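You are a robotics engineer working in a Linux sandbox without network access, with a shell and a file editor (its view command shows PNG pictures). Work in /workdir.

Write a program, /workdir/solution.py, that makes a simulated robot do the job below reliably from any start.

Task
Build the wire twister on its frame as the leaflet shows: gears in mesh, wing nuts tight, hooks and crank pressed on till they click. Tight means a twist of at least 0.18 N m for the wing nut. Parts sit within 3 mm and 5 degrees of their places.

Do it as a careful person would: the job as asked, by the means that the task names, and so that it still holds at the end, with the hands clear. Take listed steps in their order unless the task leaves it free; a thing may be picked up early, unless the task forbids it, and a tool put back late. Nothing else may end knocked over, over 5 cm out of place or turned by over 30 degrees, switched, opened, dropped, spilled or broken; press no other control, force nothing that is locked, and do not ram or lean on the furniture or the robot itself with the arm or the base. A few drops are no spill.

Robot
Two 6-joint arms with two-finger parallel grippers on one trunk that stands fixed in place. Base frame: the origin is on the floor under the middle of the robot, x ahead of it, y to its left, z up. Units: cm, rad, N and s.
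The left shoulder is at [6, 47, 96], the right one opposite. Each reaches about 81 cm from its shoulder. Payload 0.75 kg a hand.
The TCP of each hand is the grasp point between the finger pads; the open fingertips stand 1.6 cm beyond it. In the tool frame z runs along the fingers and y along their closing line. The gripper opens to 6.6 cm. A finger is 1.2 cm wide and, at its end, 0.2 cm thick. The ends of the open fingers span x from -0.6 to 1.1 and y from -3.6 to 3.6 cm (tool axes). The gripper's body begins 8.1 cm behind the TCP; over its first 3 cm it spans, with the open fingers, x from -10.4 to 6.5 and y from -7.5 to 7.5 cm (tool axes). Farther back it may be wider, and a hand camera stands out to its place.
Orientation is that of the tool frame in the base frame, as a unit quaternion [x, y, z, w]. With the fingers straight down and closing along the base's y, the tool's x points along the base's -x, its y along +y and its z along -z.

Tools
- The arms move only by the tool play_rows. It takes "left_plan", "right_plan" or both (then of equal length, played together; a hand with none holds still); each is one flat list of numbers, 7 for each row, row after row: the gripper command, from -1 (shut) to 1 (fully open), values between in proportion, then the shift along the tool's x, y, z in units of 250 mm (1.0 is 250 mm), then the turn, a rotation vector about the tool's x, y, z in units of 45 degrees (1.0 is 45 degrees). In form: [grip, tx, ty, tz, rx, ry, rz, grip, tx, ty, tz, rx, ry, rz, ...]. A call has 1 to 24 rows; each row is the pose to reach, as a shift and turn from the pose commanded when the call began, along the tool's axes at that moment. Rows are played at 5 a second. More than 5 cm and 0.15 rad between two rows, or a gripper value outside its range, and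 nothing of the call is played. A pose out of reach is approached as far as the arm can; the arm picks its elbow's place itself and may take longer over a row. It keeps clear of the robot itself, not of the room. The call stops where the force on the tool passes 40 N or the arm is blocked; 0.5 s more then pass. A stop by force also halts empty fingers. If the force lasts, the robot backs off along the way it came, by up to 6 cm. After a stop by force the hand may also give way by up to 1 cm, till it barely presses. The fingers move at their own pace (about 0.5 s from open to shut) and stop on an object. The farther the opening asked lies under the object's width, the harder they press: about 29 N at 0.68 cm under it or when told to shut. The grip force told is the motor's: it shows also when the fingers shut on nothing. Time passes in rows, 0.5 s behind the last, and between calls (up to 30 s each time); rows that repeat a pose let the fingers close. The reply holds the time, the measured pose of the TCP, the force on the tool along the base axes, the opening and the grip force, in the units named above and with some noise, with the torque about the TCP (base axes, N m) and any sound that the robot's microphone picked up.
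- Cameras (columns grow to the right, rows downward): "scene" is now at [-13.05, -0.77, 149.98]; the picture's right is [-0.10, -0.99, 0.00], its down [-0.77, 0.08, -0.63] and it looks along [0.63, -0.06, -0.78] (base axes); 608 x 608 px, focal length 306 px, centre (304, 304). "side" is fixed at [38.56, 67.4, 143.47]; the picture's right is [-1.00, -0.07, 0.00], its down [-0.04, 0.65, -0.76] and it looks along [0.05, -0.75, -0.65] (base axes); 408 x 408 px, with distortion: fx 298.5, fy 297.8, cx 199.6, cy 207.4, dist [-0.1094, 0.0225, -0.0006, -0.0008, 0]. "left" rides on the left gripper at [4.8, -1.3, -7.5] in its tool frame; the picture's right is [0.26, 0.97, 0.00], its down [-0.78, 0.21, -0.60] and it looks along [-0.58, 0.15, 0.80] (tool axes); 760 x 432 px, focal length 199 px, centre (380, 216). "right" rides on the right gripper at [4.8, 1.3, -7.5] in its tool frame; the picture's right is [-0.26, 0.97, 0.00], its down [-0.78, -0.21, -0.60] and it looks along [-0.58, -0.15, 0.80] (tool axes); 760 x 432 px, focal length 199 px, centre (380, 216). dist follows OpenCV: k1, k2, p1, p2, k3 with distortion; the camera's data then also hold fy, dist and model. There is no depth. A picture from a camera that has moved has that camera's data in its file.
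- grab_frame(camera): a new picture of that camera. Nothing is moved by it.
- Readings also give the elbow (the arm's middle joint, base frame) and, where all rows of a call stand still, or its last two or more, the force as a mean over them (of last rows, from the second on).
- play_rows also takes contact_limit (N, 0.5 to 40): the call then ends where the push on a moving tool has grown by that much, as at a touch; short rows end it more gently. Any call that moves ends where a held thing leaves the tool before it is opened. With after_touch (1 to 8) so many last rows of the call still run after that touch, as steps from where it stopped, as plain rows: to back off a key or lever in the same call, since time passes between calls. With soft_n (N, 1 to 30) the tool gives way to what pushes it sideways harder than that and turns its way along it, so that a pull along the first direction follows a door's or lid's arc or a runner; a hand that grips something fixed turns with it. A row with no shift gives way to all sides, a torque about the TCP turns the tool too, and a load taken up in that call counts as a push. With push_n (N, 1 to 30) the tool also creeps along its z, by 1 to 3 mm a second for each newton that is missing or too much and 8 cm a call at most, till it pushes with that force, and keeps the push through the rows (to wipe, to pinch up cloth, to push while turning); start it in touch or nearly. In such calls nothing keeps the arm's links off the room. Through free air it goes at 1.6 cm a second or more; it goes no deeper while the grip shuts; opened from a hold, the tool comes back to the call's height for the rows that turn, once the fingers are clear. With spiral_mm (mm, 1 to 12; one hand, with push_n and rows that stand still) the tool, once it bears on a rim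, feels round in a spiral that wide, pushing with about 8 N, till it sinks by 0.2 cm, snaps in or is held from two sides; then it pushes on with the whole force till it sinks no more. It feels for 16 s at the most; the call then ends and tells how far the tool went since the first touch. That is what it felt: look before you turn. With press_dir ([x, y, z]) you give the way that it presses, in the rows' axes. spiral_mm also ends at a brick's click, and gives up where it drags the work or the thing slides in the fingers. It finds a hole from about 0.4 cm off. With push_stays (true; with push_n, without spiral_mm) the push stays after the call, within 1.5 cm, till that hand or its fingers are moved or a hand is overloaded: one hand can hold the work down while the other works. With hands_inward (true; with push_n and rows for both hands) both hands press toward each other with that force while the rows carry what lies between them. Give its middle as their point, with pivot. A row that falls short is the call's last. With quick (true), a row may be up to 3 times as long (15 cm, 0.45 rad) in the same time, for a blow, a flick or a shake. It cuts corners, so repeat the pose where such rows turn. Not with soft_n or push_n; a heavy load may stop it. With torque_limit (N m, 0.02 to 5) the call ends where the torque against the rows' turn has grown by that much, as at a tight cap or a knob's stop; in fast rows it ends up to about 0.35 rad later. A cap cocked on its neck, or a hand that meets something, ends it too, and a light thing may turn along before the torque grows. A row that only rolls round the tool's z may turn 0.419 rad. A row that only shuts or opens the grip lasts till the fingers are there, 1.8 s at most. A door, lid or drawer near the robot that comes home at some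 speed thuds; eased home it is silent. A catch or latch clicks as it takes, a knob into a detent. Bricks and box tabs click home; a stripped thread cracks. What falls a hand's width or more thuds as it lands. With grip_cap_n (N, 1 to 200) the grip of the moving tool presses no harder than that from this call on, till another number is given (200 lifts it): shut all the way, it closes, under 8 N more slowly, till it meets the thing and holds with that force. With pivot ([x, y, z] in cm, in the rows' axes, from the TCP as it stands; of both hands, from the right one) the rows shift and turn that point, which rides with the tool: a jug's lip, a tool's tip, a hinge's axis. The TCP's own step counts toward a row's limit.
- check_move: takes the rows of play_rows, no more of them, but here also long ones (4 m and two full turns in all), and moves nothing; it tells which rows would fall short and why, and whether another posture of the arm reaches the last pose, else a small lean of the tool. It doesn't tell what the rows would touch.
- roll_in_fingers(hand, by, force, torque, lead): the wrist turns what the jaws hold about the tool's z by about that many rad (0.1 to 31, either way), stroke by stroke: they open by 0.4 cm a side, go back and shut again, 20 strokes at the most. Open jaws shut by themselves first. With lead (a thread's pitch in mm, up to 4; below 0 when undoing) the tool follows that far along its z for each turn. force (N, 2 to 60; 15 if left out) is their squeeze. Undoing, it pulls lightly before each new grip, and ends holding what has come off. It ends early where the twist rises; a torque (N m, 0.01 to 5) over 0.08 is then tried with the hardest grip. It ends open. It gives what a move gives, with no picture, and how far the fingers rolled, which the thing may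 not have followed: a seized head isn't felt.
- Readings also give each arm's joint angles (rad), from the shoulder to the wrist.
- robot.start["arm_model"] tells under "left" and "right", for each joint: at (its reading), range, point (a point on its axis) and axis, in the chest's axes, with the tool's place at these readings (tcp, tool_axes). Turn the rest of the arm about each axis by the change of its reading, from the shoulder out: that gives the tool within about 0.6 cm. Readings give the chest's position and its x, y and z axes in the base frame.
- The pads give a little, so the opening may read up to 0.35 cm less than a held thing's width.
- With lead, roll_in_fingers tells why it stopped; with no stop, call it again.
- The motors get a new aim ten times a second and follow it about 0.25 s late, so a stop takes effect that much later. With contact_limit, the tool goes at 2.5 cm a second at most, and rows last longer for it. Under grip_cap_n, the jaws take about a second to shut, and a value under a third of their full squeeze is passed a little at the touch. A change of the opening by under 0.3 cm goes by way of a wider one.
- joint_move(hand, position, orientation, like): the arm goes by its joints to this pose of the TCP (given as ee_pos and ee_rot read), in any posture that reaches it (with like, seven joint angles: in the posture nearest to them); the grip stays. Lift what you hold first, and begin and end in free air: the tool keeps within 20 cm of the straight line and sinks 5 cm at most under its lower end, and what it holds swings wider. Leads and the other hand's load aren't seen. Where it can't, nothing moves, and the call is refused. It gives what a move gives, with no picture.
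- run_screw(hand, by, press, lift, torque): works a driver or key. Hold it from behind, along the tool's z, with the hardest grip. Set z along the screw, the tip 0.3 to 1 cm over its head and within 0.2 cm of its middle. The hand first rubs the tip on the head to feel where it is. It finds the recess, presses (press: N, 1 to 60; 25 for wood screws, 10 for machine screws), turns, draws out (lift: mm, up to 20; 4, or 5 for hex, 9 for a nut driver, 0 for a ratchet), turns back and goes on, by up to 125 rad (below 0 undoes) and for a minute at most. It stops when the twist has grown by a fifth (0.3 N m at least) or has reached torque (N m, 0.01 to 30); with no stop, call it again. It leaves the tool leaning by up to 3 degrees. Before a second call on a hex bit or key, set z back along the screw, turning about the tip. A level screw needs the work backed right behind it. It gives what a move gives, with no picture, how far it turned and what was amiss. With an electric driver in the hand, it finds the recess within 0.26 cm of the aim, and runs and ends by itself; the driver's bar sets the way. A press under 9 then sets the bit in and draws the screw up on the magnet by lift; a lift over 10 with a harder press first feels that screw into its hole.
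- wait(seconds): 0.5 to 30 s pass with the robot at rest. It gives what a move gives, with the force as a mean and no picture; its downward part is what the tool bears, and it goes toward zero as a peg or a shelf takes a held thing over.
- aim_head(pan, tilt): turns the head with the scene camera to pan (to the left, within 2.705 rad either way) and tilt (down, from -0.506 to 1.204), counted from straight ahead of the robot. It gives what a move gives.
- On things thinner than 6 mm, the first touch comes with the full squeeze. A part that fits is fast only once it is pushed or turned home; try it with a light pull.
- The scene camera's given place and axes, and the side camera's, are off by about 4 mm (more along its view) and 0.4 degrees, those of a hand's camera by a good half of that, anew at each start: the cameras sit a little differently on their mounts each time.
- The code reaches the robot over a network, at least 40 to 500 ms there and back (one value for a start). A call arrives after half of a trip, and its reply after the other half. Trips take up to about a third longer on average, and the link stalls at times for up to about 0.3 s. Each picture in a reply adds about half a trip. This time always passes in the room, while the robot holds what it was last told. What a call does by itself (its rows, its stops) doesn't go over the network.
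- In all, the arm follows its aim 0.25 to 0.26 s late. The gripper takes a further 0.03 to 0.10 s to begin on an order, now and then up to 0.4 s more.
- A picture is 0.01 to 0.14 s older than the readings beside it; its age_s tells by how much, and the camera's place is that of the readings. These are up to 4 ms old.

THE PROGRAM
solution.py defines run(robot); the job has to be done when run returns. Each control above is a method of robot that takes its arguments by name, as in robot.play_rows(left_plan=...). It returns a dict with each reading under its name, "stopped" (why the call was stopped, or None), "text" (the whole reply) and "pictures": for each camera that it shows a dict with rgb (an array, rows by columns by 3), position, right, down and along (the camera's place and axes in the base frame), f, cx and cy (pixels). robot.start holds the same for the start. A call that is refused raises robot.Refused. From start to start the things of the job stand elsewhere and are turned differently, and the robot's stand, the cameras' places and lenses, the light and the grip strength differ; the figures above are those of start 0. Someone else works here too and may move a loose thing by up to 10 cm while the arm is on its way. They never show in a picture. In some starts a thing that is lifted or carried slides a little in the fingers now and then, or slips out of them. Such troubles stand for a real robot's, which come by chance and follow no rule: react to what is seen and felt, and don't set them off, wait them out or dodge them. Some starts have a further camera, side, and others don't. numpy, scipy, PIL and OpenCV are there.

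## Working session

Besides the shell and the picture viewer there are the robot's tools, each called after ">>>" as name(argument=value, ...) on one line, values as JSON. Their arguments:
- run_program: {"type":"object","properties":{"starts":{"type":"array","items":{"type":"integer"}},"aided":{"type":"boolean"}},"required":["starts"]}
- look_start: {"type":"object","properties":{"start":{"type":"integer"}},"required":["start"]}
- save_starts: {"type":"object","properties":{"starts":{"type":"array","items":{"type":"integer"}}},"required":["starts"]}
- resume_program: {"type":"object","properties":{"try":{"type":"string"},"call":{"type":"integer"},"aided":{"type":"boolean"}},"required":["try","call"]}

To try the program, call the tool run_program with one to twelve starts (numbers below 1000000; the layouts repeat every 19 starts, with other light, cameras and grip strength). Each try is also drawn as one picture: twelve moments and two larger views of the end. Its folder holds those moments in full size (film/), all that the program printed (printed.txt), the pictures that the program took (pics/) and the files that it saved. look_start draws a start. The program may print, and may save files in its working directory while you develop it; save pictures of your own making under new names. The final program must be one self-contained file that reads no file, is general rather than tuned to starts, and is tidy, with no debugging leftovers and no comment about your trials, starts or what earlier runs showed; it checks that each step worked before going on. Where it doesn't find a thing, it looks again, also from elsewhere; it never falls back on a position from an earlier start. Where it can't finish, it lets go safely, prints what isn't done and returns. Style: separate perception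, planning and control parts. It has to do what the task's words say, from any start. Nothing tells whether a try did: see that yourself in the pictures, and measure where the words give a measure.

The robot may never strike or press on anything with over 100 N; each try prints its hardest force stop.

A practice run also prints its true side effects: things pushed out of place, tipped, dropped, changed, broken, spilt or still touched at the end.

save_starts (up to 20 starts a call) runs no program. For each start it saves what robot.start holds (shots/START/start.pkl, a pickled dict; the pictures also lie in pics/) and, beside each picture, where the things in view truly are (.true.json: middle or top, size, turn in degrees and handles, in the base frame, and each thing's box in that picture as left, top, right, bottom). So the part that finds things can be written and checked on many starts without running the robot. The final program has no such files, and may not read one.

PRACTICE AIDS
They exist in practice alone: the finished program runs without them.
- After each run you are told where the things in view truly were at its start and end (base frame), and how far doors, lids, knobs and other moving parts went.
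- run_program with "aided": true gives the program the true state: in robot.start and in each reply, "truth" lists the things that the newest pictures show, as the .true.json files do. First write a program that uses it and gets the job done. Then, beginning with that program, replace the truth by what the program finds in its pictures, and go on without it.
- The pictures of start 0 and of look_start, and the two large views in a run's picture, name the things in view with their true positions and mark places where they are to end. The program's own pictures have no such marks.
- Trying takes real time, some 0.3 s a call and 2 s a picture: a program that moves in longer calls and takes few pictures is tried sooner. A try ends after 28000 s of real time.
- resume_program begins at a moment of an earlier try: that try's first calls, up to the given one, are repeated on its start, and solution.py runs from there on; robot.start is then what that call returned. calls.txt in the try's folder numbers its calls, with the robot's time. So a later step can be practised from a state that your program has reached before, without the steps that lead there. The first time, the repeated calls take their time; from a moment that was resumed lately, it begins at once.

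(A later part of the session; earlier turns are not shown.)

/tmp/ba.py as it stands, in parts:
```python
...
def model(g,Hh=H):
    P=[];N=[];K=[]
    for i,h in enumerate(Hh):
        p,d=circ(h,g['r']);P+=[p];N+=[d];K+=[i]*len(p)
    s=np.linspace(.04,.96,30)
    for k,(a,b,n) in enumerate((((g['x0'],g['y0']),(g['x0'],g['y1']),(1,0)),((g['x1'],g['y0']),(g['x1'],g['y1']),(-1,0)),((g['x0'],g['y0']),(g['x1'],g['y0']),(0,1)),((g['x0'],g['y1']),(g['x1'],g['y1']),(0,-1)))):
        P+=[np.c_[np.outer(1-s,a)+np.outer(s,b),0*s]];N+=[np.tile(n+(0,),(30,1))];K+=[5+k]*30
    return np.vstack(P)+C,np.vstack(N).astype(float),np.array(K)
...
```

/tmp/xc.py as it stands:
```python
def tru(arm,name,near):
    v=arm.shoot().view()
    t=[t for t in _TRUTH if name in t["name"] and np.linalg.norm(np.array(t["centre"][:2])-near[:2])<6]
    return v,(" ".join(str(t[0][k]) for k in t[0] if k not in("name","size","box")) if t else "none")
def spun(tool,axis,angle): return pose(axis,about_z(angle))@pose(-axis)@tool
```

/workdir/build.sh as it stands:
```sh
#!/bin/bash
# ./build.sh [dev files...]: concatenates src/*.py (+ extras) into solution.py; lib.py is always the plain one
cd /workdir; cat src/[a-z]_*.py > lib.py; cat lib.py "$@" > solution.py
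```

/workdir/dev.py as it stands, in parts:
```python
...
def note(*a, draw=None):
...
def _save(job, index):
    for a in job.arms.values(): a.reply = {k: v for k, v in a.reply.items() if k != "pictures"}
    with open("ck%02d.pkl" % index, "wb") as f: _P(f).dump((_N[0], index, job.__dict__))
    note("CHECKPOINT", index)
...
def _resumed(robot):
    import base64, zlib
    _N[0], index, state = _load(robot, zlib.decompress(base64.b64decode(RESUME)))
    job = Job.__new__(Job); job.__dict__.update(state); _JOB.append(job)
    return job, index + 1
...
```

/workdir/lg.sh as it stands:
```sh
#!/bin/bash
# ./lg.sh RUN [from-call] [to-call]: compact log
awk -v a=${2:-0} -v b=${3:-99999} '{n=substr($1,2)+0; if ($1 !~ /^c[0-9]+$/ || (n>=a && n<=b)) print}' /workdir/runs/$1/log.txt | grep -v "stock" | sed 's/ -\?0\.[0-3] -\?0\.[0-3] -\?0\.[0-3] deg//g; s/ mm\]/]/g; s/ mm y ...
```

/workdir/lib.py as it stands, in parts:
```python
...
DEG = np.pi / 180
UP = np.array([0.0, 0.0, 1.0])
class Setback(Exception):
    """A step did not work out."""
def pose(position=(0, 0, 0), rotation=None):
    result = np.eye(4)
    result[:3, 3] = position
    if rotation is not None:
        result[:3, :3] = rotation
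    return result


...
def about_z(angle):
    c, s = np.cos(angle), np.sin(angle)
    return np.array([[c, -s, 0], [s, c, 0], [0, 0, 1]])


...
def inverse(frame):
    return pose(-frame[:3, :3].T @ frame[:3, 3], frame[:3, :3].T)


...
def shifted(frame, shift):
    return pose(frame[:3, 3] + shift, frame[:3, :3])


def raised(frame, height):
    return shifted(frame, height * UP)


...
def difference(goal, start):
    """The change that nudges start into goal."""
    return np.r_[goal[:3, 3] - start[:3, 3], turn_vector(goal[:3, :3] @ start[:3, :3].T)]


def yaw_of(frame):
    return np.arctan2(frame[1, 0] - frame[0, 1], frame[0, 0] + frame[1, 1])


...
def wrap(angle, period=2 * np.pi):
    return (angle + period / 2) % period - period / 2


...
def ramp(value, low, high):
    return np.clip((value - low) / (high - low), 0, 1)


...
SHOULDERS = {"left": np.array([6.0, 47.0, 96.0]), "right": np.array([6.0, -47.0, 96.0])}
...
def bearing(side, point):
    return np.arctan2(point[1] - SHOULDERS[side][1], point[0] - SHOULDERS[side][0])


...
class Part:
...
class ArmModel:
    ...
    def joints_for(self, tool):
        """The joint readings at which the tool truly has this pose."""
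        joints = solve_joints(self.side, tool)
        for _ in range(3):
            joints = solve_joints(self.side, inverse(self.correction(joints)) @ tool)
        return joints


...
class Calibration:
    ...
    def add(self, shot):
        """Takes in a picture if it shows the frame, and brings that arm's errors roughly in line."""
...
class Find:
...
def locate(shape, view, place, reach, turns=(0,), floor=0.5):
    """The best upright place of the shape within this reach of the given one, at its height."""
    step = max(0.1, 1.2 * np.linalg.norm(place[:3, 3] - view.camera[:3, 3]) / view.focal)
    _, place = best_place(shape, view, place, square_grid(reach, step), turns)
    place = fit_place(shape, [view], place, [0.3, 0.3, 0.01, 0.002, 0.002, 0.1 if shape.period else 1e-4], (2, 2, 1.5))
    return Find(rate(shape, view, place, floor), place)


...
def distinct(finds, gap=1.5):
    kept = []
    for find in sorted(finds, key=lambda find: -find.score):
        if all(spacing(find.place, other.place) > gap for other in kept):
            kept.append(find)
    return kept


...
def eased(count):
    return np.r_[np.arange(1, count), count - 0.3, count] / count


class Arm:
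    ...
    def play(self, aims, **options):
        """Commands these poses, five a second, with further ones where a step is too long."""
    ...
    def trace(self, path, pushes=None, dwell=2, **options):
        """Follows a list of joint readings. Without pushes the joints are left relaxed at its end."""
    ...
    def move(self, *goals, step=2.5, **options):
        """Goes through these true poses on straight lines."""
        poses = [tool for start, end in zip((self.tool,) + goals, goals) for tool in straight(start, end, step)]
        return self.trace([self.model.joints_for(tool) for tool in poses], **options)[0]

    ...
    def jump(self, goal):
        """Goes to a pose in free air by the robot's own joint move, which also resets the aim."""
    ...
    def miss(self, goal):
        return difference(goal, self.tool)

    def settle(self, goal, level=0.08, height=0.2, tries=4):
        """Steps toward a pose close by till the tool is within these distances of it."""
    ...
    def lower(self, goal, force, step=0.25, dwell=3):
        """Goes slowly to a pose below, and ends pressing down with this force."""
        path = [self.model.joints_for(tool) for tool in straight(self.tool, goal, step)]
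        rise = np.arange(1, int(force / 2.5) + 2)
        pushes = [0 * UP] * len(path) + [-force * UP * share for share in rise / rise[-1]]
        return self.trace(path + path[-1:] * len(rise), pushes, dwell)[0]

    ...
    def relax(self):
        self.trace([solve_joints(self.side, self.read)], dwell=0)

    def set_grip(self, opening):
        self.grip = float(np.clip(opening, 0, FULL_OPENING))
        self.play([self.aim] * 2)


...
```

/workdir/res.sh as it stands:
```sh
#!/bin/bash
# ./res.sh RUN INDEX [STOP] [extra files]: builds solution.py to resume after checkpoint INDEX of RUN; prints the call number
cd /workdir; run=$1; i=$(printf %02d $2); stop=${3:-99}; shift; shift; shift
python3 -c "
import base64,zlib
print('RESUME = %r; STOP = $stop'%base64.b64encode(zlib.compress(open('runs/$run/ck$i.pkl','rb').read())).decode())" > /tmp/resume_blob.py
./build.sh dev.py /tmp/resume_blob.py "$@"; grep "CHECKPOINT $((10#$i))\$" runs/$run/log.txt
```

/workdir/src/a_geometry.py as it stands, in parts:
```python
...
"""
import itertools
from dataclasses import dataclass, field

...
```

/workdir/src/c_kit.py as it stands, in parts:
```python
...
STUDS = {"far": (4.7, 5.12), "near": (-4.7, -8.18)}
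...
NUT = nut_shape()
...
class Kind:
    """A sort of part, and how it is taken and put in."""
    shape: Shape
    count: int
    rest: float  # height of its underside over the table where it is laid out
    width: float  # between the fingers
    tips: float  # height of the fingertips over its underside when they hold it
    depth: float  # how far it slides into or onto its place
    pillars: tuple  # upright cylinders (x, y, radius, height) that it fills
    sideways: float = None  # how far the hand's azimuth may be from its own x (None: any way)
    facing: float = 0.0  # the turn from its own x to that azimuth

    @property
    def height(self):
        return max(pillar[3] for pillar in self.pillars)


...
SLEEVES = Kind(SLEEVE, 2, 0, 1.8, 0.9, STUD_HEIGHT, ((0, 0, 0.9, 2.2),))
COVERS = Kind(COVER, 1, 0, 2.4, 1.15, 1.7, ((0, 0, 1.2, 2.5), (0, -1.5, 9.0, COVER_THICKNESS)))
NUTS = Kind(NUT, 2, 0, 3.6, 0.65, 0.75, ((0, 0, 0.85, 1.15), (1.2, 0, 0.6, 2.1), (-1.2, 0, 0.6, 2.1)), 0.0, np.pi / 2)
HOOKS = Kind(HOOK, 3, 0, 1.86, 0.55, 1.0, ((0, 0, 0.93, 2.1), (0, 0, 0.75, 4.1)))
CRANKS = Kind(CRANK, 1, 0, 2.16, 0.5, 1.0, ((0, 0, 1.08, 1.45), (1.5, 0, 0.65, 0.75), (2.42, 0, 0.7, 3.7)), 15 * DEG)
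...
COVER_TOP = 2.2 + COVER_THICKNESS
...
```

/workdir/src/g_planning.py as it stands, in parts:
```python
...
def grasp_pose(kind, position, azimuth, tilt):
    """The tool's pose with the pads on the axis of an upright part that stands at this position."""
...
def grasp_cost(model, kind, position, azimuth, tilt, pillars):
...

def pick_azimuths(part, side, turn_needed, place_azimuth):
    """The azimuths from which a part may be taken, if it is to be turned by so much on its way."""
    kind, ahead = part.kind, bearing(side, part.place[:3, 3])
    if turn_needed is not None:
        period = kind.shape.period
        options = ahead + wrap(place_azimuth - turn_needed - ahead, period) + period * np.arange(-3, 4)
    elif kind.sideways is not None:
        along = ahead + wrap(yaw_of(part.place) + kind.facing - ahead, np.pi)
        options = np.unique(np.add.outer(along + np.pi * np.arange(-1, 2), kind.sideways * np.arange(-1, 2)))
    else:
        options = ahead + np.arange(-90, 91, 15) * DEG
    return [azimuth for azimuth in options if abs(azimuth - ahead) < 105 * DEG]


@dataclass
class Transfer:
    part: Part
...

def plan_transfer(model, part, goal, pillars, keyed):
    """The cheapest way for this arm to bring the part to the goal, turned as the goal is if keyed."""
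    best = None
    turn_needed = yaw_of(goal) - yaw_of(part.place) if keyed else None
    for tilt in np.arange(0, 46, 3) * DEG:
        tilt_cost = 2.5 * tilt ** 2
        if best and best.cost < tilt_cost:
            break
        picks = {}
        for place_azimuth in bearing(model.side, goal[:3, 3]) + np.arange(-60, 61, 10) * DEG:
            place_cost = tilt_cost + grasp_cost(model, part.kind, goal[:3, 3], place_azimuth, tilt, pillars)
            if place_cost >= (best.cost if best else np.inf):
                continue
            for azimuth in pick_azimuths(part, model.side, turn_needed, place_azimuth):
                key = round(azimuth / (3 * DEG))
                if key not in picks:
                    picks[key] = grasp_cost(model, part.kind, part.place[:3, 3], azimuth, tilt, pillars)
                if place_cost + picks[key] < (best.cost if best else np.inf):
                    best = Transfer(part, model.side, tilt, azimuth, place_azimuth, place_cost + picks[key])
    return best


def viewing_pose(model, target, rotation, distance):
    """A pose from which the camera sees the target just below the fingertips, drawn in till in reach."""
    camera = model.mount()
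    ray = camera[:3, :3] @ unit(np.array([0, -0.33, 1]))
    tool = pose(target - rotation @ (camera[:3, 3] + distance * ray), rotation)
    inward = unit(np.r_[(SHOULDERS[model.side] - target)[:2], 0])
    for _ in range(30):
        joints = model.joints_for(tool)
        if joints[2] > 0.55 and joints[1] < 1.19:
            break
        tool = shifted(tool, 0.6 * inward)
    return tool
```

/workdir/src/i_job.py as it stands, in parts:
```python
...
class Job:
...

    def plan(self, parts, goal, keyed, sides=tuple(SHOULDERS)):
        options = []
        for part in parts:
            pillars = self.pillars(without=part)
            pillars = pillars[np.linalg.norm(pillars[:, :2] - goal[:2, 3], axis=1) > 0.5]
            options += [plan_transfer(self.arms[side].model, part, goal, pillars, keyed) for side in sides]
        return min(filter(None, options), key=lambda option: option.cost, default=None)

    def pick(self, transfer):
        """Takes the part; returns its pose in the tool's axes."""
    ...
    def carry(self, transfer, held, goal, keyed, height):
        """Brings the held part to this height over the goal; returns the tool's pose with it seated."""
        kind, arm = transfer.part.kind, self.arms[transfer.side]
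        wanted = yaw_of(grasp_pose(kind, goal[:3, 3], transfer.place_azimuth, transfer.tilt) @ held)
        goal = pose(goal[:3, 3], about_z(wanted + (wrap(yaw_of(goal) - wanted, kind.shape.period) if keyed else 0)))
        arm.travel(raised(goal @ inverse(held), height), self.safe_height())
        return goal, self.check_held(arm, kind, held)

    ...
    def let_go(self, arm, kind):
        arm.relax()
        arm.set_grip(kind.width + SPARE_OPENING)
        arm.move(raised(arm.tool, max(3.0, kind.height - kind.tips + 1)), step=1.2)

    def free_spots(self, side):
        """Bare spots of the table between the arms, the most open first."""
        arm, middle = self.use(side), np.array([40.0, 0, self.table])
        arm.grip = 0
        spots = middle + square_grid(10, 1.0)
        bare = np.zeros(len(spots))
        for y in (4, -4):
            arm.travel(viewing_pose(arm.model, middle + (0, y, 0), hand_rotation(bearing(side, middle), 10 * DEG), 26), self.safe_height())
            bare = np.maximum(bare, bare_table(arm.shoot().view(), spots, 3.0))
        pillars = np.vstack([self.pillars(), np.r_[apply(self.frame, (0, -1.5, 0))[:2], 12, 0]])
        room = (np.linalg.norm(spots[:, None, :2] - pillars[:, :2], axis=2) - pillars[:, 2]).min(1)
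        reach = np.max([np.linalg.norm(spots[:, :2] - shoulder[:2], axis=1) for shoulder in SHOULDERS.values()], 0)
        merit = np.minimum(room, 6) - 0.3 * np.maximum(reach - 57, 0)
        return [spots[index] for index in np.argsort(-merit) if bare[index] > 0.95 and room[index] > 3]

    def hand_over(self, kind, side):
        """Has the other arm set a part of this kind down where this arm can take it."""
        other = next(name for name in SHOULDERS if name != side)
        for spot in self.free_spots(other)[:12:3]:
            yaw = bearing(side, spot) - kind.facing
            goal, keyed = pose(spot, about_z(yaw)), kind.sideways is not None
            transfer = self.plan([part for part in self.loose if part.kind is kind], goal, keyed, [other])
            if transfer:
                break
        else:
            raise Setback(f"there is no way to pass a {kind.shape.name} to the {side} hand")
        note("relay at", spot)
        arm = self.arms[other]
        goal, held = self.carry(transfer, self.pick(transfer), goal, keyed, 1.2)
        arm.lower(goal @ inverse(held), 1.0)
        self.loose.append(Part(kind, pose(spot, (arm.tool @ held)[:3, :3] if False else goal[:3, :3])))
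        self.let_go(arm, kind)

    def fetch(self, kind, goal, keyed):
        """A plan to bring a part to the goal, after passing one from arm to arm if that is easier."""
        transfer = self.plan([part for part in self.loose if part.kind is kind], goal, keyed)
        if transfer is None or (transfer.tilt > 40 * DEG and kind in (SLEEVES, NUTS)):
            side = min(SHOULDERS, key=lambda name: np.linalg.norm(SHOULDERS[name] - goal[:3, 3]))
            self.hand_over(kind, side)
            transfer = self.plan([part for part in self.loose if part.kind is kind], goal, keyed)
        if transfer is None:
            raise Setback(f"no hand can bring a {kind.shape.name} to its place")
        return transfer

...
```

```bash
cd /workdir; python3 - <<'E'
import re
p='src/c_kit.py'; s=open(p).read()
s=s.replace("""    facing: float = 0.0  # the turn from its own x to that azimuth
""","""    facing: float = 0.0  # the turn from its own x to that azimuth
    swing: float = 0.0  # how far it is turned clockwise at its place
""")
s=s.replace("(-1.2, 0, 0.6, 2.1)), 0.0, np.pi / 2)","(-1.2, 0, 0.6, 2.1)),\n            0.0, np.pi / 2, 50 * DEG)")
open(p,'w').write(s)
p='src/g_planning.py'; s=open(p).read()
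s=s.replace("""            place_cost = tilt_cost + grasp_cost(model, part.kind, goal[:3, 3], place_azimuth, tilt, pillars)
""","""            place_cost = tilt_cost + max(grasp_cost(model, part.kind, goal[:3, 3], azimuth, tilt, pillars)
                                         for azimuth in {place_azimuth, place_azimuth - swing})
""")
s=s.replace("def plan_transfer(model, part, goal, pillars, keyed):","def plan_transfer(model, part, goal, pillars, keyed, swing):")
open(p,'w').write(s)
p='src/i_job.py'; s=open(p).read()
s=s.replace("def plan(self, parts, goal, keyed, sides=tuple(SHOULDERS)):","def plan(self, parts, goal, keyed, swing=0.0, sides=tuple(SHOULDERS)):")
s=s.replace("goal, pillars, keyed) for side in sides]","goal, pillars, keyed, swing) for side in sides]")
s=s.replace("goal, keyed, [other])","goal, keyed, sides=[other])")
s=s.replace("""        transfer = self.plan([part for part in self.loose if part.kind is kind], goal, keyed)
        if transfer is None or (transfer.tilt > 40 * DEG and kind in (SLEEVES, NUTS)):
            side = min(SHOULDERS, key=lambda name: np.linalg.norm(SHOULDERS[name] - goal[:3, 3]))
            self.hand_over(kind, side)
            transfer = self.plan([part for part in self.loose if part.kind is kind], goal, keyed)
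""","""        transfer = self.plan([part for part in self.loose if part.kind is kind], goal, keyed, kind.swing)
        side = min(SHOULDERS, key=lambda name: np.linalg.norm(SHOULDERS[name] - goal[:3, 3]))
        if transfer is None or (transfer.tilt > 40 * DEG and transfer.side != side):
            self.hand_over(kind, side)
            transfer = self.plan([part for part in self.loose if part.kind is kind], goal, keyed, kind.swing)
""")
s=s.replace("pose(spot, (arm.tool @ held)[:3, :3] if False else goal[:3, :3])","goal")
open(p,'w').write(s)
E
cat > /tmp/x2.py <<'E'
def rec(arm,axis,tag,tool,look=True):
    t=tru(arm,"nut",axis)[1] if look else ""
    note(tag,arm.miss(tool),arm.force,"M",list(arm.reply[arm.side+"_moment"]),t)
def start_nut(job,name):
    goal=job.frame@pose((*STUDS[name],COVER_TOP)); axis=goal[:3,3]
    tr=job.fetch(NUTS,goal,False); arm=job.arms[tr.side]
    goal,held=job.carry(tr,job.pick(tr),goal,False,2.0)
    seat=goal@inverse(held)
    arm.settle(raised(seat,1.2),0.06,0.25,8)
    arm.lower(raised(seat,0.5),1.5)
    rec(arm,axis,"on",seat)
    h=-arm.miss(seat)[2]-0.1
    path=[arm.model.joints_for(spun(raised(seat,h),axis,-a)) for a in np.linspace(0,NUTS.swing,11)[1:]]
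    arm.trace(path,[-2*UP]*len(path)); rec(arm,axis,"swung",spun(seat,axis,-NUTS.swing))
    job.let_go(arm,NUTS)
    v,t=tru(arm,"nut",axis)
    place=raised(goal@pose(rotation=about_z(-NUTS.swing)),0.67)
    find=locate(NUT,v,place,0.3,np.arange(-12,13,4)*DEG); note("nut",find.score,difference(find.place,place),t,draw=(NUT,v,find.place))
    return arm,axis,find.place,tr.tilt
def stir(job,arm,axis,place,tilt,quarters=32):
    az=bearing(arm.side,axis); rest=grasp_pose(NUTS,axis,az,tilt)
    a=az+np.pi+wrap(yaw_of(place)+np.pi/2-az-np.pi,np.pi); a0=a; h0=place[2,3]-axis[2]
    def tool(a):
        h=max(0,h0-(a0-a)/(2*np.pi)*0.125)
        return shifted(rest,about_z(az)@np.array([1.5*np.cos(a-az),1.3*np.sin(a-az),h+0.25]))
    arm.grip=0
    arm.move(raised(tool(a),2.5)); arm.settle(raised(tool(a),1.6),0.2,0.4,2); arm.settle(tool(a),0.2,0.25,4)
    for k in range(quarters):
        path=[arm.model.joints_for(tool(b)) for b in a-np.arange(1,6)*np.pi/10]; a-=np.pi/2
        arm.trace(path,[0*UP]*5)
        m=arm.miss(tool(a)); out=about_z(a)[:,0]; tan=-about_z(a)[:,1]
        rec(arm,axis,"stir %d a %.0f lag %.1f out %.1f"%(k,wrap(a-az)/DEG,10*m[:3]@tan,-10*m[:3]@out),tool(a),k%4==3)
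        if np.linalg.norm(m[:2])>0.8: break
    arm.relax(); arm.move(raised(arm.tool,3.5))
def experiment(robot):
    job,_=_resumed(robot)
    for a in job.arms.values(): a.aim_is_known=False
    arm,axis,place,tilt=start_nut(job,"far")
    _save(job,50)
    stir(job,arm,axis,place,tilt-3*DEG)
    rec(arm,axis,"end",arm.tool)
    _save(job,51)
E
./res.sh 017_start0 14 99 /tmp/xc.py /tmp/x2.py
```

```text
c384 CHECKPOINT 14
```

>>> resume_program(try="017_start0", call=384, aided=true)

```text
start 0: the program ran to its end; ended at 874 s after 22 calls; force stops 0; side effects: none; picture: runs/023_start0/film.png
truly, at the start (base frame, cm): flanged bush middle [35.6, 25.4, 75.5], turned -86.0 degrees; flanged bush middle [36.0, 20.4, 75.5], turned -86.0 degrees; flanged bush middle [36.4, 15.5, 75.5], turned -86.0 degrees; flanged bush middle [36.7, 10.5, 75.5], turned -86.0 degrees; flanged bush middle [37.1, 5.5, 75.5], turned -86.0 degrees; large gear middle [67.1, -22.8, 76.6], turned -85.0 degrees; small gear middle [57.2, -22.3, 77.0], turned -85.0 degrees; small gear middle [61.1, -27.8, 77.0], turned -85.0 degrees; small gear middle [58.2, -33.8, 77.0], turned -85.0 degrees; crank gear middle [67.8, -31.6, 77.0], turned -85.0 degrees; spacer sleeve middle [46.9, 29.6, 75.1], turned -109.0 degrees; spacer sleeve middle [51.8, 22.5, 75.1], turned -58.0 degrees; gear cover middle [62.8, 15.4, 75.2], turned -93.0 degrees; wing nut middle [42.2, -22.3, 75.0], turned -79.0 degrees; wing nut middle [46.2, -18.9, 75.0], turned -93.0 degrees; wire hook middle [47.6, -40.6, 76.1], turned -94.0 degrees
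truly, at the end (base frame, cm): flanged bush middle [52.8, -5.6, 76.3], turned -147.0 degrees; flanged bush middle [56.8, 0.6, 77.1], turned -71.0 degrees; large gear middle [56.5, -3.5, 77.8], turned -80.0 degrees; small gear middle [60.2, -5.7, 78.2], turned -35.0 degrees; small gear middle [53.9, 11.9, 75.5], turned -110.0 degrees; small gear middle [52.8, -5.6, 78.2], turned -74.0 degrees; crank gear middle [56.5, -8.4, 78.2], turned -37.0 degrees; spacer sleeve middle [51.8, -11.7, 77.7], turned -173.0 degrees; spacer sleeve middle [61.2, 1.6, 77.7], turned -35.0 degrees; gear cover middle [56.5, -5.1, 80.0], turned -90.0 degrees; wing nut middle [30.5, -4.0, 75.0], turned 25.0 degrees; wing nut middle [46.2, -18.9, 75.0], turned -93.0 degrees; wire hook middle [47.6, -40.6, 76.1], turned -94.0 degrees; wire hook middle [54.7, -44.3, 76.1], turned -62.0 degrees; wire hook middle [67.2, -44.3, 76.1], turned -64.0 degrees; twister crank middle [51.3, -31.4, 75.8], turned -76.0 degrees
~~~~~~~~^^^^^^^^^^^
  File "solution.py", line 1521, in start_nut
    tr=job.fetch(NUTS,goal,False); arm=job.arms[tr.side]
  File "solution.py", line 1372, in fetch
    raise Setback(f"no hand can bring a {kind.shape.name} to its place")
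<run_path>.Setback: no hand can bring a wing nut to its place
```

```bash
cd /workdir; python3 - <<'E'
p='src/i_job.py'; s=open(p).read()
a=s.index("        reach = np.max([np.linalg.norm(spots[:, :2] - shoulder")
b=s.index("    def fetch(self")
s=s[:a]+'''        return distinct([Find(free, pose(spot)) for spot, free, share in zip(spots, room, bare)
                         if share > 0.95 and free > 3], 3.5)

    def hand_over(self, kind, goal, side):
        """Has the other arm set a part of this kind down where this arm can take it to the goal."""
        other = next(name for name in SHOULDERS if name != side)
        keyed, options = kind.sideways is not None, []
        for spot in self.free_spots(other):
            stop = spot.place @ pose(rotation=about_z(bearing(side, spot.place[:3, 3]) - kind.facing))
            second = self.plan([Part(kind, stop)], goal, False, kind.swing, [side])
            first = second and self.plan([part for part in self.loose if part.kind is kind], stop, keyed, sides=[other])
            if first:
                options.append((first.cost + second.cost - 0.1 * min(spot.score, 6), first, stop))
            if len(options) == 5:
                break
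        if not options:
            raise Setback(f"there is no way to pass a {kind.shape.name} to the {side} hand")
        _, transfer, stop = min(options, key=lambda option: option[0])
        note("relay at", stop[:3, 3], [option[0] for option in options])
        arm = self.arms[other]
        stop, held = self.carry(transfer, self.pick(transfer), stop, keyed, 1.2)
        arm.lower(stop @ inverse(held), 1.0)
        self.loose.append(Part(kind, stop))
        self.let_go(arm, kind)

'''+s[b:]
s=s.replace("self.hand_over(kind, side)","self.hand_over(kind, goal, side)")
s=s.replace("np.array([40.0, 0, self.table])","np.array([40.0, -2, self.table])")
open(p,'w').write(s)
E
./res.sh 017_start0 14 99 /tmp/xc.py /tmp/x2.py
```

```text
c384 CHECKPOINT 14
```

>>> resume_program(try="017_start0", call=384, aided=true)

```text
start 0: the program ran to its end; ended at 870 s after 14 calls; force stops 0; side effects: tw nut1 is still touched; picture: runs/024_start0/film.png
truly, at the start (base frame, cm): flanged bush middle [35.6, 25.4, 75.5], turned -86.0 degrees; flanged bush middle [36.0, 20.4, 75.5], turned -86.0 degrees; flanged bush middle [36.4, 15.5, 75.5], turned -86.0 degrees; flanged bush middle [36.7, 10.5, 75.5], turned -86.0 degrees; flanged bush middle [37.1, 5.5, 75.5], turned -86.0 degrees; large gear middle [67.1, -22.8, 76.6], turned -85.0 degrees; small gear middle [57.2, -22.3, 77.0], turned -85.0 degrees; small gear middle [61.1, -27.8, 77.0], turned -85.0 degrees; small gear middle [58.2, -33.8, 77.0], turned -85.0 degrees; crank gear middle [67.8, -31.6, 77.0], turned -85.0 degrees; spacer sleeve middle [46.9, 29.6, 75.1], turned -109.0 degrees; spacer sleeve middle [51.8, 22.5, 75.1], turned -58.0 degrees; gear cover middle [62.8, 15.4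, 75.2], turned -93.0 degrees; wing nut middle [42.2, -22.3, 75.0], turned -79.0 degrees; wing nut middle [46.2, -18.9, 75.0], turned -93.0 degrees; wire hook middle [47.6, -40.6, 76.1], turned -94.0 degrees
truly, at the end (base frame, cm): flanged bush middle [52.8, -5.6, 76.3], turned -147.0 degrees; flanged bush middle [56.8, 0.6, 77.1], turned -71.0 degrees; large gear middle [56.5, -3.5, 77.8], turned -80.0 degrees; small gear middle [60.2, -5.7, 78.2], turned -35.0 degrees; small gear middle [53.9, 11.9, 75.5], turned -110.0 degrees; small gear middle [52.8, -5.6, 78.2], turned -74.0 degrees; crank gear middle [56.5, -8.4, 78.2], turned -37.0 degrees; spacer sleeve middle [51.8, -11.7, 77.7], turned -173.0 degrees; spacer sleeve middle [61.2, 1.6, 77.7], turned -35.0 degrees; gear cover middle [56.5, -5.1, 80.0], turned -90.0 degrees; wing nut middle [42.2, -22.3, 75.0], turned -79.0 degrees; wing nut middle [46.1, -18.9, 75.1], turned -93.0 degrees; wire hook middle [47.6, -40.6, 76.1], turned -94.0 degrees; wire hook middle [54.7, -44.3, 76.1], turned -62.0 degrees; twister crank middle [51.3, -31.4, 75.8], turned -76.0 degrees; twister frame middle [56.5, -5.0, 77.2], turned -90.0 degrees
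 in hand_over
    stop, held = self.carry(transfer, self.pick(transfer), stop, keyed, 1.2)
                                      ~~~~~~~~~^^^^^^^^^^
  File "solution.py", line 1273, in pick
    raise Setback(f"the fingers missed the {shape.name}")
<run_path>.Setback: the fingers missed the wing nut
```

```bash
cd /workdir; ./lg.sh 024_start0
```

```text
c392 relay at [ 37. -12. 73.94] (3.00)
c392 PLAN wing nut right [ . 69.48 8.47] .08
c394 look .96 [.0 -.3 .0 mm 0 .0 -1.7 deg] #1 T(4.0 .1 .6)
c396 hover (.94 .97) [-.1 .1 .1] [ 45.8 -18.9 73.95] #2 T(4.0 0 .5)
c398 closed [.3 .6 .4] 1.37 [.2 .3 .3] [ .28 -.01 2.19]
c398 Traceback (most recent call last):
 File "solution.py", line 1507, in run
 (globals().get("experiment") or _run)(_Counted(robot))
 ~~~~~~~~~~~~~~~~~~~~~~~~~~~~~~~~~~~~~^^^^^^^^^^^^^^^^^
 File "solution.py", line 1556, in experiment
 arm,axis,place,tilt=start_nut(job,"far")
 ~~~~~~~~~^^^^^^^^^^^
 File "solution.py", line 1524, in start_nut
 tr=job.fetch(NUTS,goal,False); arm=job.arms[tr.side]
 File "solution.py", line 1372, in fetch
 self.hand_over(kind, goal, side)
 ~~~~~~~~~~~~~~^^^^^^^^^^^^^^^^^^
 File "solution.py", line 1362, in hand_over
 stop, held = self.carry(transfer, self.pick(transfer), stop, keyed, 1.2)
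 ~~~~~~~~~^^^^^^^^^^
 File "solution.py", line 1273, in pick
 raise Setback(f"the fingers missed the {shape.name}")
<run_path>.Setback: the fingers missed the wing nut
```

```bash
cd /workdir; python3 - <<'E'
p='src/g_planning.py'; s=open(p).read()
a=s.index("def pick_azimuths(")
b=s.index("@dataclass\nclass Transfer")
s=s[:a]+'''def azimuth_pairs(side, part, goal, keyed):
    """Azimuths of the hand where it takes the part, and where it sets it down (turned as the goal, if keyed)."""
    kind, here, there = part.kind, bearing(side, part.place[:3, 3]), bearing(side, goal[:3, 3])
    if kind.sideways is None:
        picks = here + np.arange(-90, 91, 10) * DEG
    else:
        along = here + wrap(yaw_of(part.place) + kind.facing - here, np.pi)
        picks = np.unique(np.add.outer(along + np.pi * np.arange(-1, 2), kind.sideways * np.arange(-1, 2)))
    for pick in picks[np.abs(picks - here) < 125 * DEG]:
        places = there + np.arange(-60, 61, 10) * DEG
        if keyed:
            period = kind.shape.period
            places = there + wrap(pick + yaw_of(goal) - yaw_of(part.place) - there, period) + period * np.arange(-2, 3)
        yield from ((pick, place) for place in places[np.abs(places - there) < 125 * DEG])


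'''+s[b:]
a=s.index("def plan_transfer(")
b=s.index("def viewing_pose(")
s=s[:a]+'''def plan_transfer(model, part, goal, pillars, keyed, swing):
    """The cheapest way for this arm to bring the part to the goal, and to turn it there by the swing."""
    @functools.cache
    def rounded_cost(at_goal, degrees, tilt):
        return grasp_cost(model, part.kind, (goal if at_goal else part.place)[:3, 3], degrees * DEG, tilt, pillars)

    def cost(at_goal, azimuth, tilt):
        return rounded_cost(at_goal, 2 * round(azimuth / (2 * DEG)), tilt)

    best, pairs = None, list(azimuth_pairs(model.side, part, goal, keyed))
    for tilt in np.arange(0, 46, 3) * DEG:
        for pick, place in pairs:
            limit, total = best.cost if best else np.inf, 2.5 * tilt ** 2
            if total < limit:
                total += max(cost(True, place, tilt), cost(True, place - swing, tilt))
            if total < limit:
                total += cost(False, pick, tilt)
            if total < limit:
                best = Transfer(part, model.side, tilt, pick, place, total)
    return best


'''+s[b:]
open(p,'w').write(s)
p='src/a_geometry.py'; s=open(p).read()
s=s.replace("import itertools\n","import functools\nimport itertools\n")
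open(p,'w').write(s)
p='src/i_job.py'; s=open(p).read()
s=s.replace('''        for spot in self.free_spots(other):
            stop = spot.place @ pose(rotation=about_z(bearing(side, spot.place[:3, 3]) - kind.facing))
''','''        for spot, turned in itertools.product(self.free_spots(other), (0, 30 * DEG, -30 * DEG) if keyed else (0,)):
            stop = spot.place @ pose(rotation=about_z(bearing(side, spot.place[:3, 3]) + turned - kind.facing))
''')
s=s.replace("len(options) == 5","len(options) == 8")
open(p,'w').write(s)
E
./res.sh 017_start0 14 99 /tmp/xc.py /tmp/x2.py
```

```text
c384 CHECKPOINT 14
```

>>> resume_program(try="017_start0", call=384, aided=true)

```text
start 0: the program ran to its end; ended at 943 s after 56 calls; force stops 0; side effects: none; picture: runs/025_start0/film.png
truly, at the start (base frame, cm): flanged bush middle [35.6, 25.4, 75.5], turned -86.0 degrees; flanged bush middle [36.0, 20.4, 75.5], turned -86.0 degrees; flanged bush middle [36.4, 15.5, 75.5], turned -86.0 degrees; flanged bush middle [36.7, 10.5, 75.5], turned -86.0 degrees; flanged bush middle [37.1, 5.5, 75.5], turned -86.0 degrees; large gear middle [67.1, -22.8, 76.6], turned -85.0 degrees; small gear middle [57.2, -22.3, 77.0], turned -85.0 degrees; small gear middle [61.1, -27.8, 77.0], turned -85.0 degrees; small gear middle [58.2, -33.8, 77.0], turned -85.0 degrees; crank gear middle [67.8, -31.6, 77.0], turned -85.0 degrees; spacer sleeve middle [46.9, 29.6, 75.1], turned -109.0 degrees; spacer sleeve middle [51.8, 22.5, 75.1], turned -58.0 degrees; gear cover middle [62.8, 15.4, 75.2], turned -93.0 degrees; wing nut middle [42.2, -22.3, 75.0], turned -79.0 degrees; wing nut middle [46.2, -18.9, 75.0], turned -93.0 degrees; wire hook middle [47.6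, -40.6, 76.1], turned -94.0 degrees
truly, at the end (base frame, cm): flanged bush middle [56.8, 0.6, 77.1], turned -72.0 degrees; flanged bush middle [60.2, -5.6, 76.3], turned -104.0 degrees; large gear middle [56.5, -3.5, 77.8], turned -80.0 degrees; small gear middle [60.2, -5.7, 78.2], turned -35.0 degrees; small gear middle [53.9, 11.9, 75.5], turned -110.0 degrees; small gear middle [52.8, -5.7, 78.2], turned -74.0 degrees; crank gear middle [56.5, -8.4, 78.2], turned -37.0 degrees; spacer sleeve middle [51.8, -11.7, 77.7], turned -173.0 degrees; spacer sleeve middle [61.2, 1.6, 77.7], turned -35.0 degrees; gear cover middle [56.5, -5.1, 80.0], turned -90.0 degrees; wing nut middle [61.2, 1.6, 81.4], turned -23.0 degrees; wing nut middle [46.2, -18.9, 75.0], turned -93.0 degrees; wire hook middle [47.6, -40.6, 76.1], turned -94.0 degrees; wire hook middle [54.7, -44.3, 76.1], turned -62.0 degrees; wire hook middle [67.2, -44.3, 76.1], turned -64.0 degrees; twister crank middle [51.3, -31.4, 75.8], turned -76.0 degrees
```

```bash
cd /workdir; ./lg.sh 025_start0
```

```text
c392 relay at [30. -8. 73.94] (2.90 2.18 2.37 1.87 1.96 1.60 1.41 1.66)
c392 PLAN wing nut right [ . 9.84 83.57] .04
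c394 look 1.00 [.0 .8 0 mm .0 .0 .9 deg] #1 T(3.6 -1.1 .6)
c396 hover (1.01 1.02) [.0 -.3 -.3] [ 41.84 -22.22 73.92] #2 T(3.6 -.8 .8)
c400 closed [1.0 .8 .1] 3.50 [.0 .1 .0] [.33 .01 2.22]
c404 held 3.50 (.56 .62 .63) [-.06 .01 -. ] [-.06 .01 -. ] [0 .3 .0] #3 T(3.4 .3 .5 mm yaw -1 tilt 0)
c410 PLAN wing nut left [ 45. -96.43 -9.59] 1.97
c413 look 1.10 [1.0 -2.4 0 mm 0 .0 -2.2 deg] #4 T(3.0 1.4 .6 mm yaw 2 tilt 0)
c415 hover (.96 1.01) [.1 .9 -.3 mm .0 .0 .7 deg] [30.11 -8.15 73.91] #5 T(2.9 .5 .9 mm yaw 1 tilt 0)
c418 closed [-.4 -.3 -.4] 3.48 [.2 -.2 -.6] [1.16 .02 2.22]
c422 held 3.48 (.51 .60 .59) [-.06 -. .04] [-.06 .01 .01] [.4 -.1 .1] #6 T(3.5 -.7 .8 mm yaw 1 tilt 0)
c426 on [-1.0 -.2 -6.8 mm .5 .2 -.1 deg] [-5.51 5.4 5.36] M (.08 -.05 .10) [61.2, 1.6, 81.4] 81.0 0 [80.3, 82.4]
c428 swung [.2 .5 -6.7 mm .0 -.1 .6 deg] [-16.12 10.32 7.11] M (.06 -.28 .08) [61.2, 1.6, 81.4] 31.0 0 [80.3, 82.4]
c432 nut 1.13 [-.4 -.3 0] [61.2, 1.6, 81.4] 31.0 0 [80.3, 82.4] #7 T(4.2 -.4 .9)
c432 CHECKPOINT 50
c436 stir 0 a 70 lag 2.7 out 4.3 [-2.3 -4.5 -.3 mm .1 -.1 -.4 deg] [-14.12 11.79 2.19] M (-.16 -.10 .05) 
c437 stir 1 a -20 lag 14.5 out -4.3 [-10.3 -11.0 -.4 mm .0 .3 -1.1 deg] [14.35 -8.86 -4.64] M (-.15 -.10 .00) 
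c440 end [.0 .0 .0] [-4.3 3.8 1.5] M (.00 .01 -.03) [61.2, 1.6, 81.4] -23.0 0 [80.3, 82.4]
c440 CHECKPOINT 51
```

```bash
cd /workdir; python3 - <<'E'
p='/tmp/x2.py'; s=open(p).read()
s=s.replace("""        path=[arm.model.joints_for(tool(b)) for b in a-np.arange(1,6)*np.pi/10]; a-=np.pi/2
        arm.trace(path,[0*UP]*5)
""","""        bs=a-np.arange(1,6)*np.pi/10
        path=[arm.model.joints_for(tool(b)) for b in bs]; a-=np.pi/2
        arm.trace(path,[-2.5*about_z(b)[:,1]*ramp(a0-b,0.7,1.3) for b in bs])
""").replace("if np.linalg.norm(m[:2])>0.8: break","if np.linalg.norm(m[:2])>1.1: break")
open(p,'w').write(s)
E
./res.sh 017_start0 14 99 /tmp/xc.py /tmp/x2.py
```

```text
c384 CHECKPOINT 14
```

>>> resume_program(try="017_start0", call=384, aided=true)

```text
start 0: the program ran to its end; ended at 965 s after 70 calls; force stops 0; side effects: none; picture: runs/026_start0/film.png
truly, at the start (base frame, cm): flanged bush middle [35.6, 25.4, 75.5], turned -86.0 degrees; flanged bush middle [36.0, 20.4, 75.5], turned -86.0 degrees; flanged bush middle [36.4, 15.5, 75.5], turned -86.0 degrees; flanged bush middle [36.7, 10.5, 75.5], turned -86.0 degrees; flanged bush middle [37.1, 5.5, 75.5], turned -86.0 degrees; large gear middle [67.1, -22.8, 76.6], turned -85.0 degrees; small gear middle [57.2, -22.3, 77.0], turned -85.0 degrees; small gear middle [61.1, -27.8, 77.0], turned -85.0 degrees; small gear middle [58.2, -33.8, 77.0], turned -85.0 degrees; crank gear middle [67.8, -31.6, 77.0], turned -85.0 degrees; spacer sleeve middle [46.9, 29.6, 75.1], turned -109.0 degrees; spacer sleeve middle [51.8, 22.5, 75.1], turned -58.0 degrees; gear cover middle [62.8, 15.4, 75.2], turned -93.0 degrees; wing nut middle [42.2, -22.3, 75.0], turned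 -79.0 degrees; wing nut middle [46.2, -18.9, 75.0], turned -93.0 degrees; wire hook middle [47.6, -40.6, 76.1], turned -94.0 degrees
truly, at the end (base frame, cm): flanged bush middle [56.9, 0.6, 77.1], turned -73.0 degrees; flanged bush middle [60.3, -5.7, 76.3], turned -104.0 degrees; large gear middle [56.6, -3.5, 77.8], turned -80.0 degrees; small gear middle [60.3, -5.7, 78.2], turned -36.0 degrees; small gear middle [53.9, 11.9, 75.5], turned -110.0 degrees; small gear middle [52.9, -5.6, 78.2], turned -75.0 degrees; crank gear middle [56.6, -8.4, 78.2], turned -38.0 degrees; spacer sleeve middle [51.8, -11.7, 77.7], turned -174.0 degrees; spacer sleeve middle [61.3, 1.6, 77.7], turned -35.0 degrees; gear cover middle [56.6, -5.1, 80.0], turned -90.0 degrees; wing nut middle [61.3, 1.5, 81.3], turned -113.0 degrees; wing nut middle [46.2, -18.9, 75.0], turned -93.0 degrees; wire hook middle [47.6, -40.6, 76.1], turned -94.0 degrees; wire hook middle [54.7, -44.3, 76.1], turned -62.0 degrees; wire hook middle [67.2, -44.3, 76.1], turned -64.0 degrees; twister crank middle [51.3, -31.4, 75.8], turned -76.0 degrees
```

```bash
cd /workdir; ./lg.sh 026_start0 420
```

```text
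c422 held 3.48 (.61 .62 .62) [-.03 .01 .03] [-.03 .01 .03] [.2 .0 .0] #6 T(3.8 -1.2 1.5)
c432 on [-1.2 -.4 -7.3 mm -.1 .4 -.2 deg] [-18.92 18.12 10.16] M (.02 .01 -.03) [61.2, 1.6, 81.4] 81.0 0 [80.3, 82.5]
c434 swung [.1 .7 -6.9 mm .2 .2 .6 deg] [-12.88 7.31 5.77] M (-.11 -.12 .09) [61.2, 1.6, 81.4] 31.0 0 [80.3, 82.4]
c438 nut 1.22 [-.2 -.5 0 mm 0 .0 -.7 deg] [61.2, 1.6, 81.4] 30.0 0 [80.3, 82.4] #7 T(4.0 -.2 .9)
c438 CHECKPOINT 50
c442 stir 0 a 70 lag .3 out 4.5 [-3.7 -2.5 -2.5 mm .0 .3 -.5 deg] [-13.49 12.19 2.19] M (-.02 -.22 -.03) 
c443 stir 1 a -20 lag 8.7 out -2.6 [-6.2 -6.7 -2.7 mm .2 .2 -.4 deg] [ 20.75 -11.69 -3.4 ] M (.09 .20 .06) 
c444 stir 2 a -110 lag -3.1 out -3.8 [-1.7 -4.6 1.6] [ 15.3 -13.03 -4.89] M (.22 .14 -.03) 
c446 stir 3 a 160 lag 2.3 out -1.4 [1.3 2.4 -2.1 mm .3 .2 .5 deg] [-7.62 2.25 2.11] M (.13 .16 -.09) [61.2, 1.6, 81.3] -71.0 0 [80.3, 82.4]
c447 stir 4 a 70 lag -4.5 out -8.6 [5.2 8.2 -4.2 mm .4 .4 .7 deg] [-10.38 7.68 2.6 ] M (-.09 -.18 .01) 
c448 stir 5 a -20 lag 2.4 out -1.3 [-1.4 -2.3 -2.7 mm .1 .5 .1 deg] [ 18.93 -11.89 -3.87] M (.25 .11 -.05) 
c449 stir 6 a -110 lag -3.2 out -5.0 [-2.8 -5.3 1.0] [ 14.94 -12.35 -4.84] M (.18 .14 -.03) 
c451 stir 7 a 160 lag -12.9 out 3.6 [-9.4 -9.6 -.8 mm 0 .1 -.9 deg] [-11.07 8.04 1.86] M (-.10 -.17 -.01) [61.3, 1.5, 81.3] -113.0 0 [80.3, 82.4]
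c454 end [.0 .0 .0] [10.8 -8.1 -2.1] M (.04 .19 .01) [61.3, 1.5, 81.3] -113.0 0 [80.3, 82.4]
c454 CHECKPOINT 51
```

```bash
cd /workdir; python3 - <<'E'
p='/tmp/x2.py'; s=open(p).read()
s=s[:s.index("def stir(")]+'''
def azimuth_of(tool): return np.arctan2(-tool[0,1],tool[1,1])
def strokes(job,arm,axis,tilt,half,limits,h0=0.68):
    az=bearing(arm.side,axis); done=0
    def tool(a): return grasp_pose(NUTS,axis+UP*(0.1+max(0,h0-done/(2*np.pi)*0.125)),az+a,tilt)
    def sweep(a,b,step): return [arm.model.joints_for(tool(c)) for c in a+(b-a)*eased(int(abs(b-a)/step)+1)]
    arm.grip=5.2
    arm.move(raised(tool(half),3)); limit=limits.pop(0)
    for k in range(60):
        arm.settle(tool(half),0.2,0.3,4); m0=arm.miss(tool(half))
        arm.set_grip(0); o=arm.opening; M0=arm.reply[arm.side+"_moment"][2]
        ok,_=arm.trace(sweep(half,-half,0.06),torque_limit=limit)
        a=wrap(azimuth_of(arm.tool)-az); done+=half-a
        rec(arm,axis,"stroke %d lim %.2f open %.2f->%.2f to %.0f sum %.0f M0 %.2f"%(k,limit,o,arm.opening,a/DEG,done/DEG,M0),tool(a),k%3==0 or not ok)
        if not ok:
            arm.play([arm.aim]*3); rec(arm,axis,"  still",tool(a),False)
        arm.set_grip(5.2)
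        if not ok:
            rec(arm,axis,"  open",tool(a),False)
            arm.move(raised(arm.tool,3)); arm.jump(raised(tool(half),5))
            if not limits: break
            limit=limits.pop(0)
        else: arm.trace(sweep(a,half,0.12))
    arm.move(raised(arm.tool,3))
def experiment(robot):
    job,_=_resumed(robot)
    for a in job.arms.values(): a.aim_is_known=False
    arm,axis,place,tilt=start_nut(job,"far")
    strokes(job,arm,axis,42*DEG,28*DEG,[0.15,0.15,0.15,0.2,0.25,0.3])
    arm,axis,place,tilt=start_nut(job,"near")
    strokes(job,arm,axis,3*DEG,60*DEG,[0.1,0.15,0.2,0.25,0.3,0.4,0.5,0.7,1.0,1.5])
    rec(arm,axis,"end",arm.tool)
'''
open(p,'w').write(s)
E
./res.sh 017_start0 14 99 /tmp/xc.py /tmp/x2.py
```

```text
c384 CHECKPOINT 14
```

>>> resume_program(try="017_start0", call=384, aided=true)

```text
start 0: the program ran to its end; ended at 2988 s after 759 calls; force stops 0; side effects: none; picture: runs/027_start0/film.png
truly, at the start (base frame, cm): flanged bush middle [35.6, 25.4, 75.5], turned -86.0 degrees; flanged bush middle [36.0, 20.4, 75.5], turned -86.0 degrees; flanged bush middle [36.4, 15.5, 75.5], turned -86.0 degrees; flanged bush middle [36.7, 10.5, 75.5], turned -86.0 degrees; flanged bush middle [37.1, 5.5, 75.5], turned -86.0 degrees; large gear middle [67.1, -22.8, 76.6], turned -85.0 degrees; small gear middle [57.2, -22.3, 77.0], turned -85.0 degrees; small gear middle [61.1, -27.8, 77.0], turned -85.0 degrees; small gear middle [58.2, -33.8, 77.0], turned -85.0 degrees; crank gear middle [67.8, -31.6, 77.0], turned -85.0 degrees; spacer sleeve middle [46.9, 29.6, 75.1], turned -109.0 degrees; spacer sleeve middle [51.8, 22.5, 75.1], turned -58.0 degrees; gear cover middle [62.8, 15.4, 75.2], turned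 -93.0 degrees; wing nut middle [42.2, -22.3, 75.0], turned -79.0 degrees; wing nut middle [46.2, -18.9, 75.0], turned -93.0 degrees; wire hook middle [47.6, -40.6, 76.1], turned -94.0 degrees
truly, at the end (base frame, cm): flanged bush middle [55.6, -3.6, 76.3], turned -155.0 degrees; flanged bush middle [60.5, 2.2, 77.1], turned -81.0 degrees; large gear middle [59.6, -2.0, 77.8], turned -88.0 degrees; small gear middle [62.9, -4.6, 78.2], turned -43.0 degrees; small gear middle [53.9, 11.9, 75.5], turned -110.0 degrees; small gear middle [55.6, -3.6, 78.2], turned -83.0 degrees; crank gear middle [58.9, -6.8, 78.2], turned -47.0 degrees; spacer sleeve middle [53.8, -9.4, 77.7], turned 179.0 degrees; spacer sleeve middle [65.0, 2.4, 77.7], turned -39.0 degrees; gear cover middle [59.4, -3.5, 80.0], turned -98.0 degrees; wing nut middle [65.0, 2.4, 81.3], turned 172.0 degrees; wing nut middle [52.5, -17.2, 74.7], turned 12.0 degrees; wire hook middle [47.6, -40.6, 76.1], turned -94.0 degrees; wire hook middle [54.7, -44.3, 76.1], turned -62.0 degrees; twister crank middle [51.3, -31.4, 75.8], turned -76.0 degrees; twister frame middle [59.4, -3.4, 77.2], turned -98.0 degrees
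```

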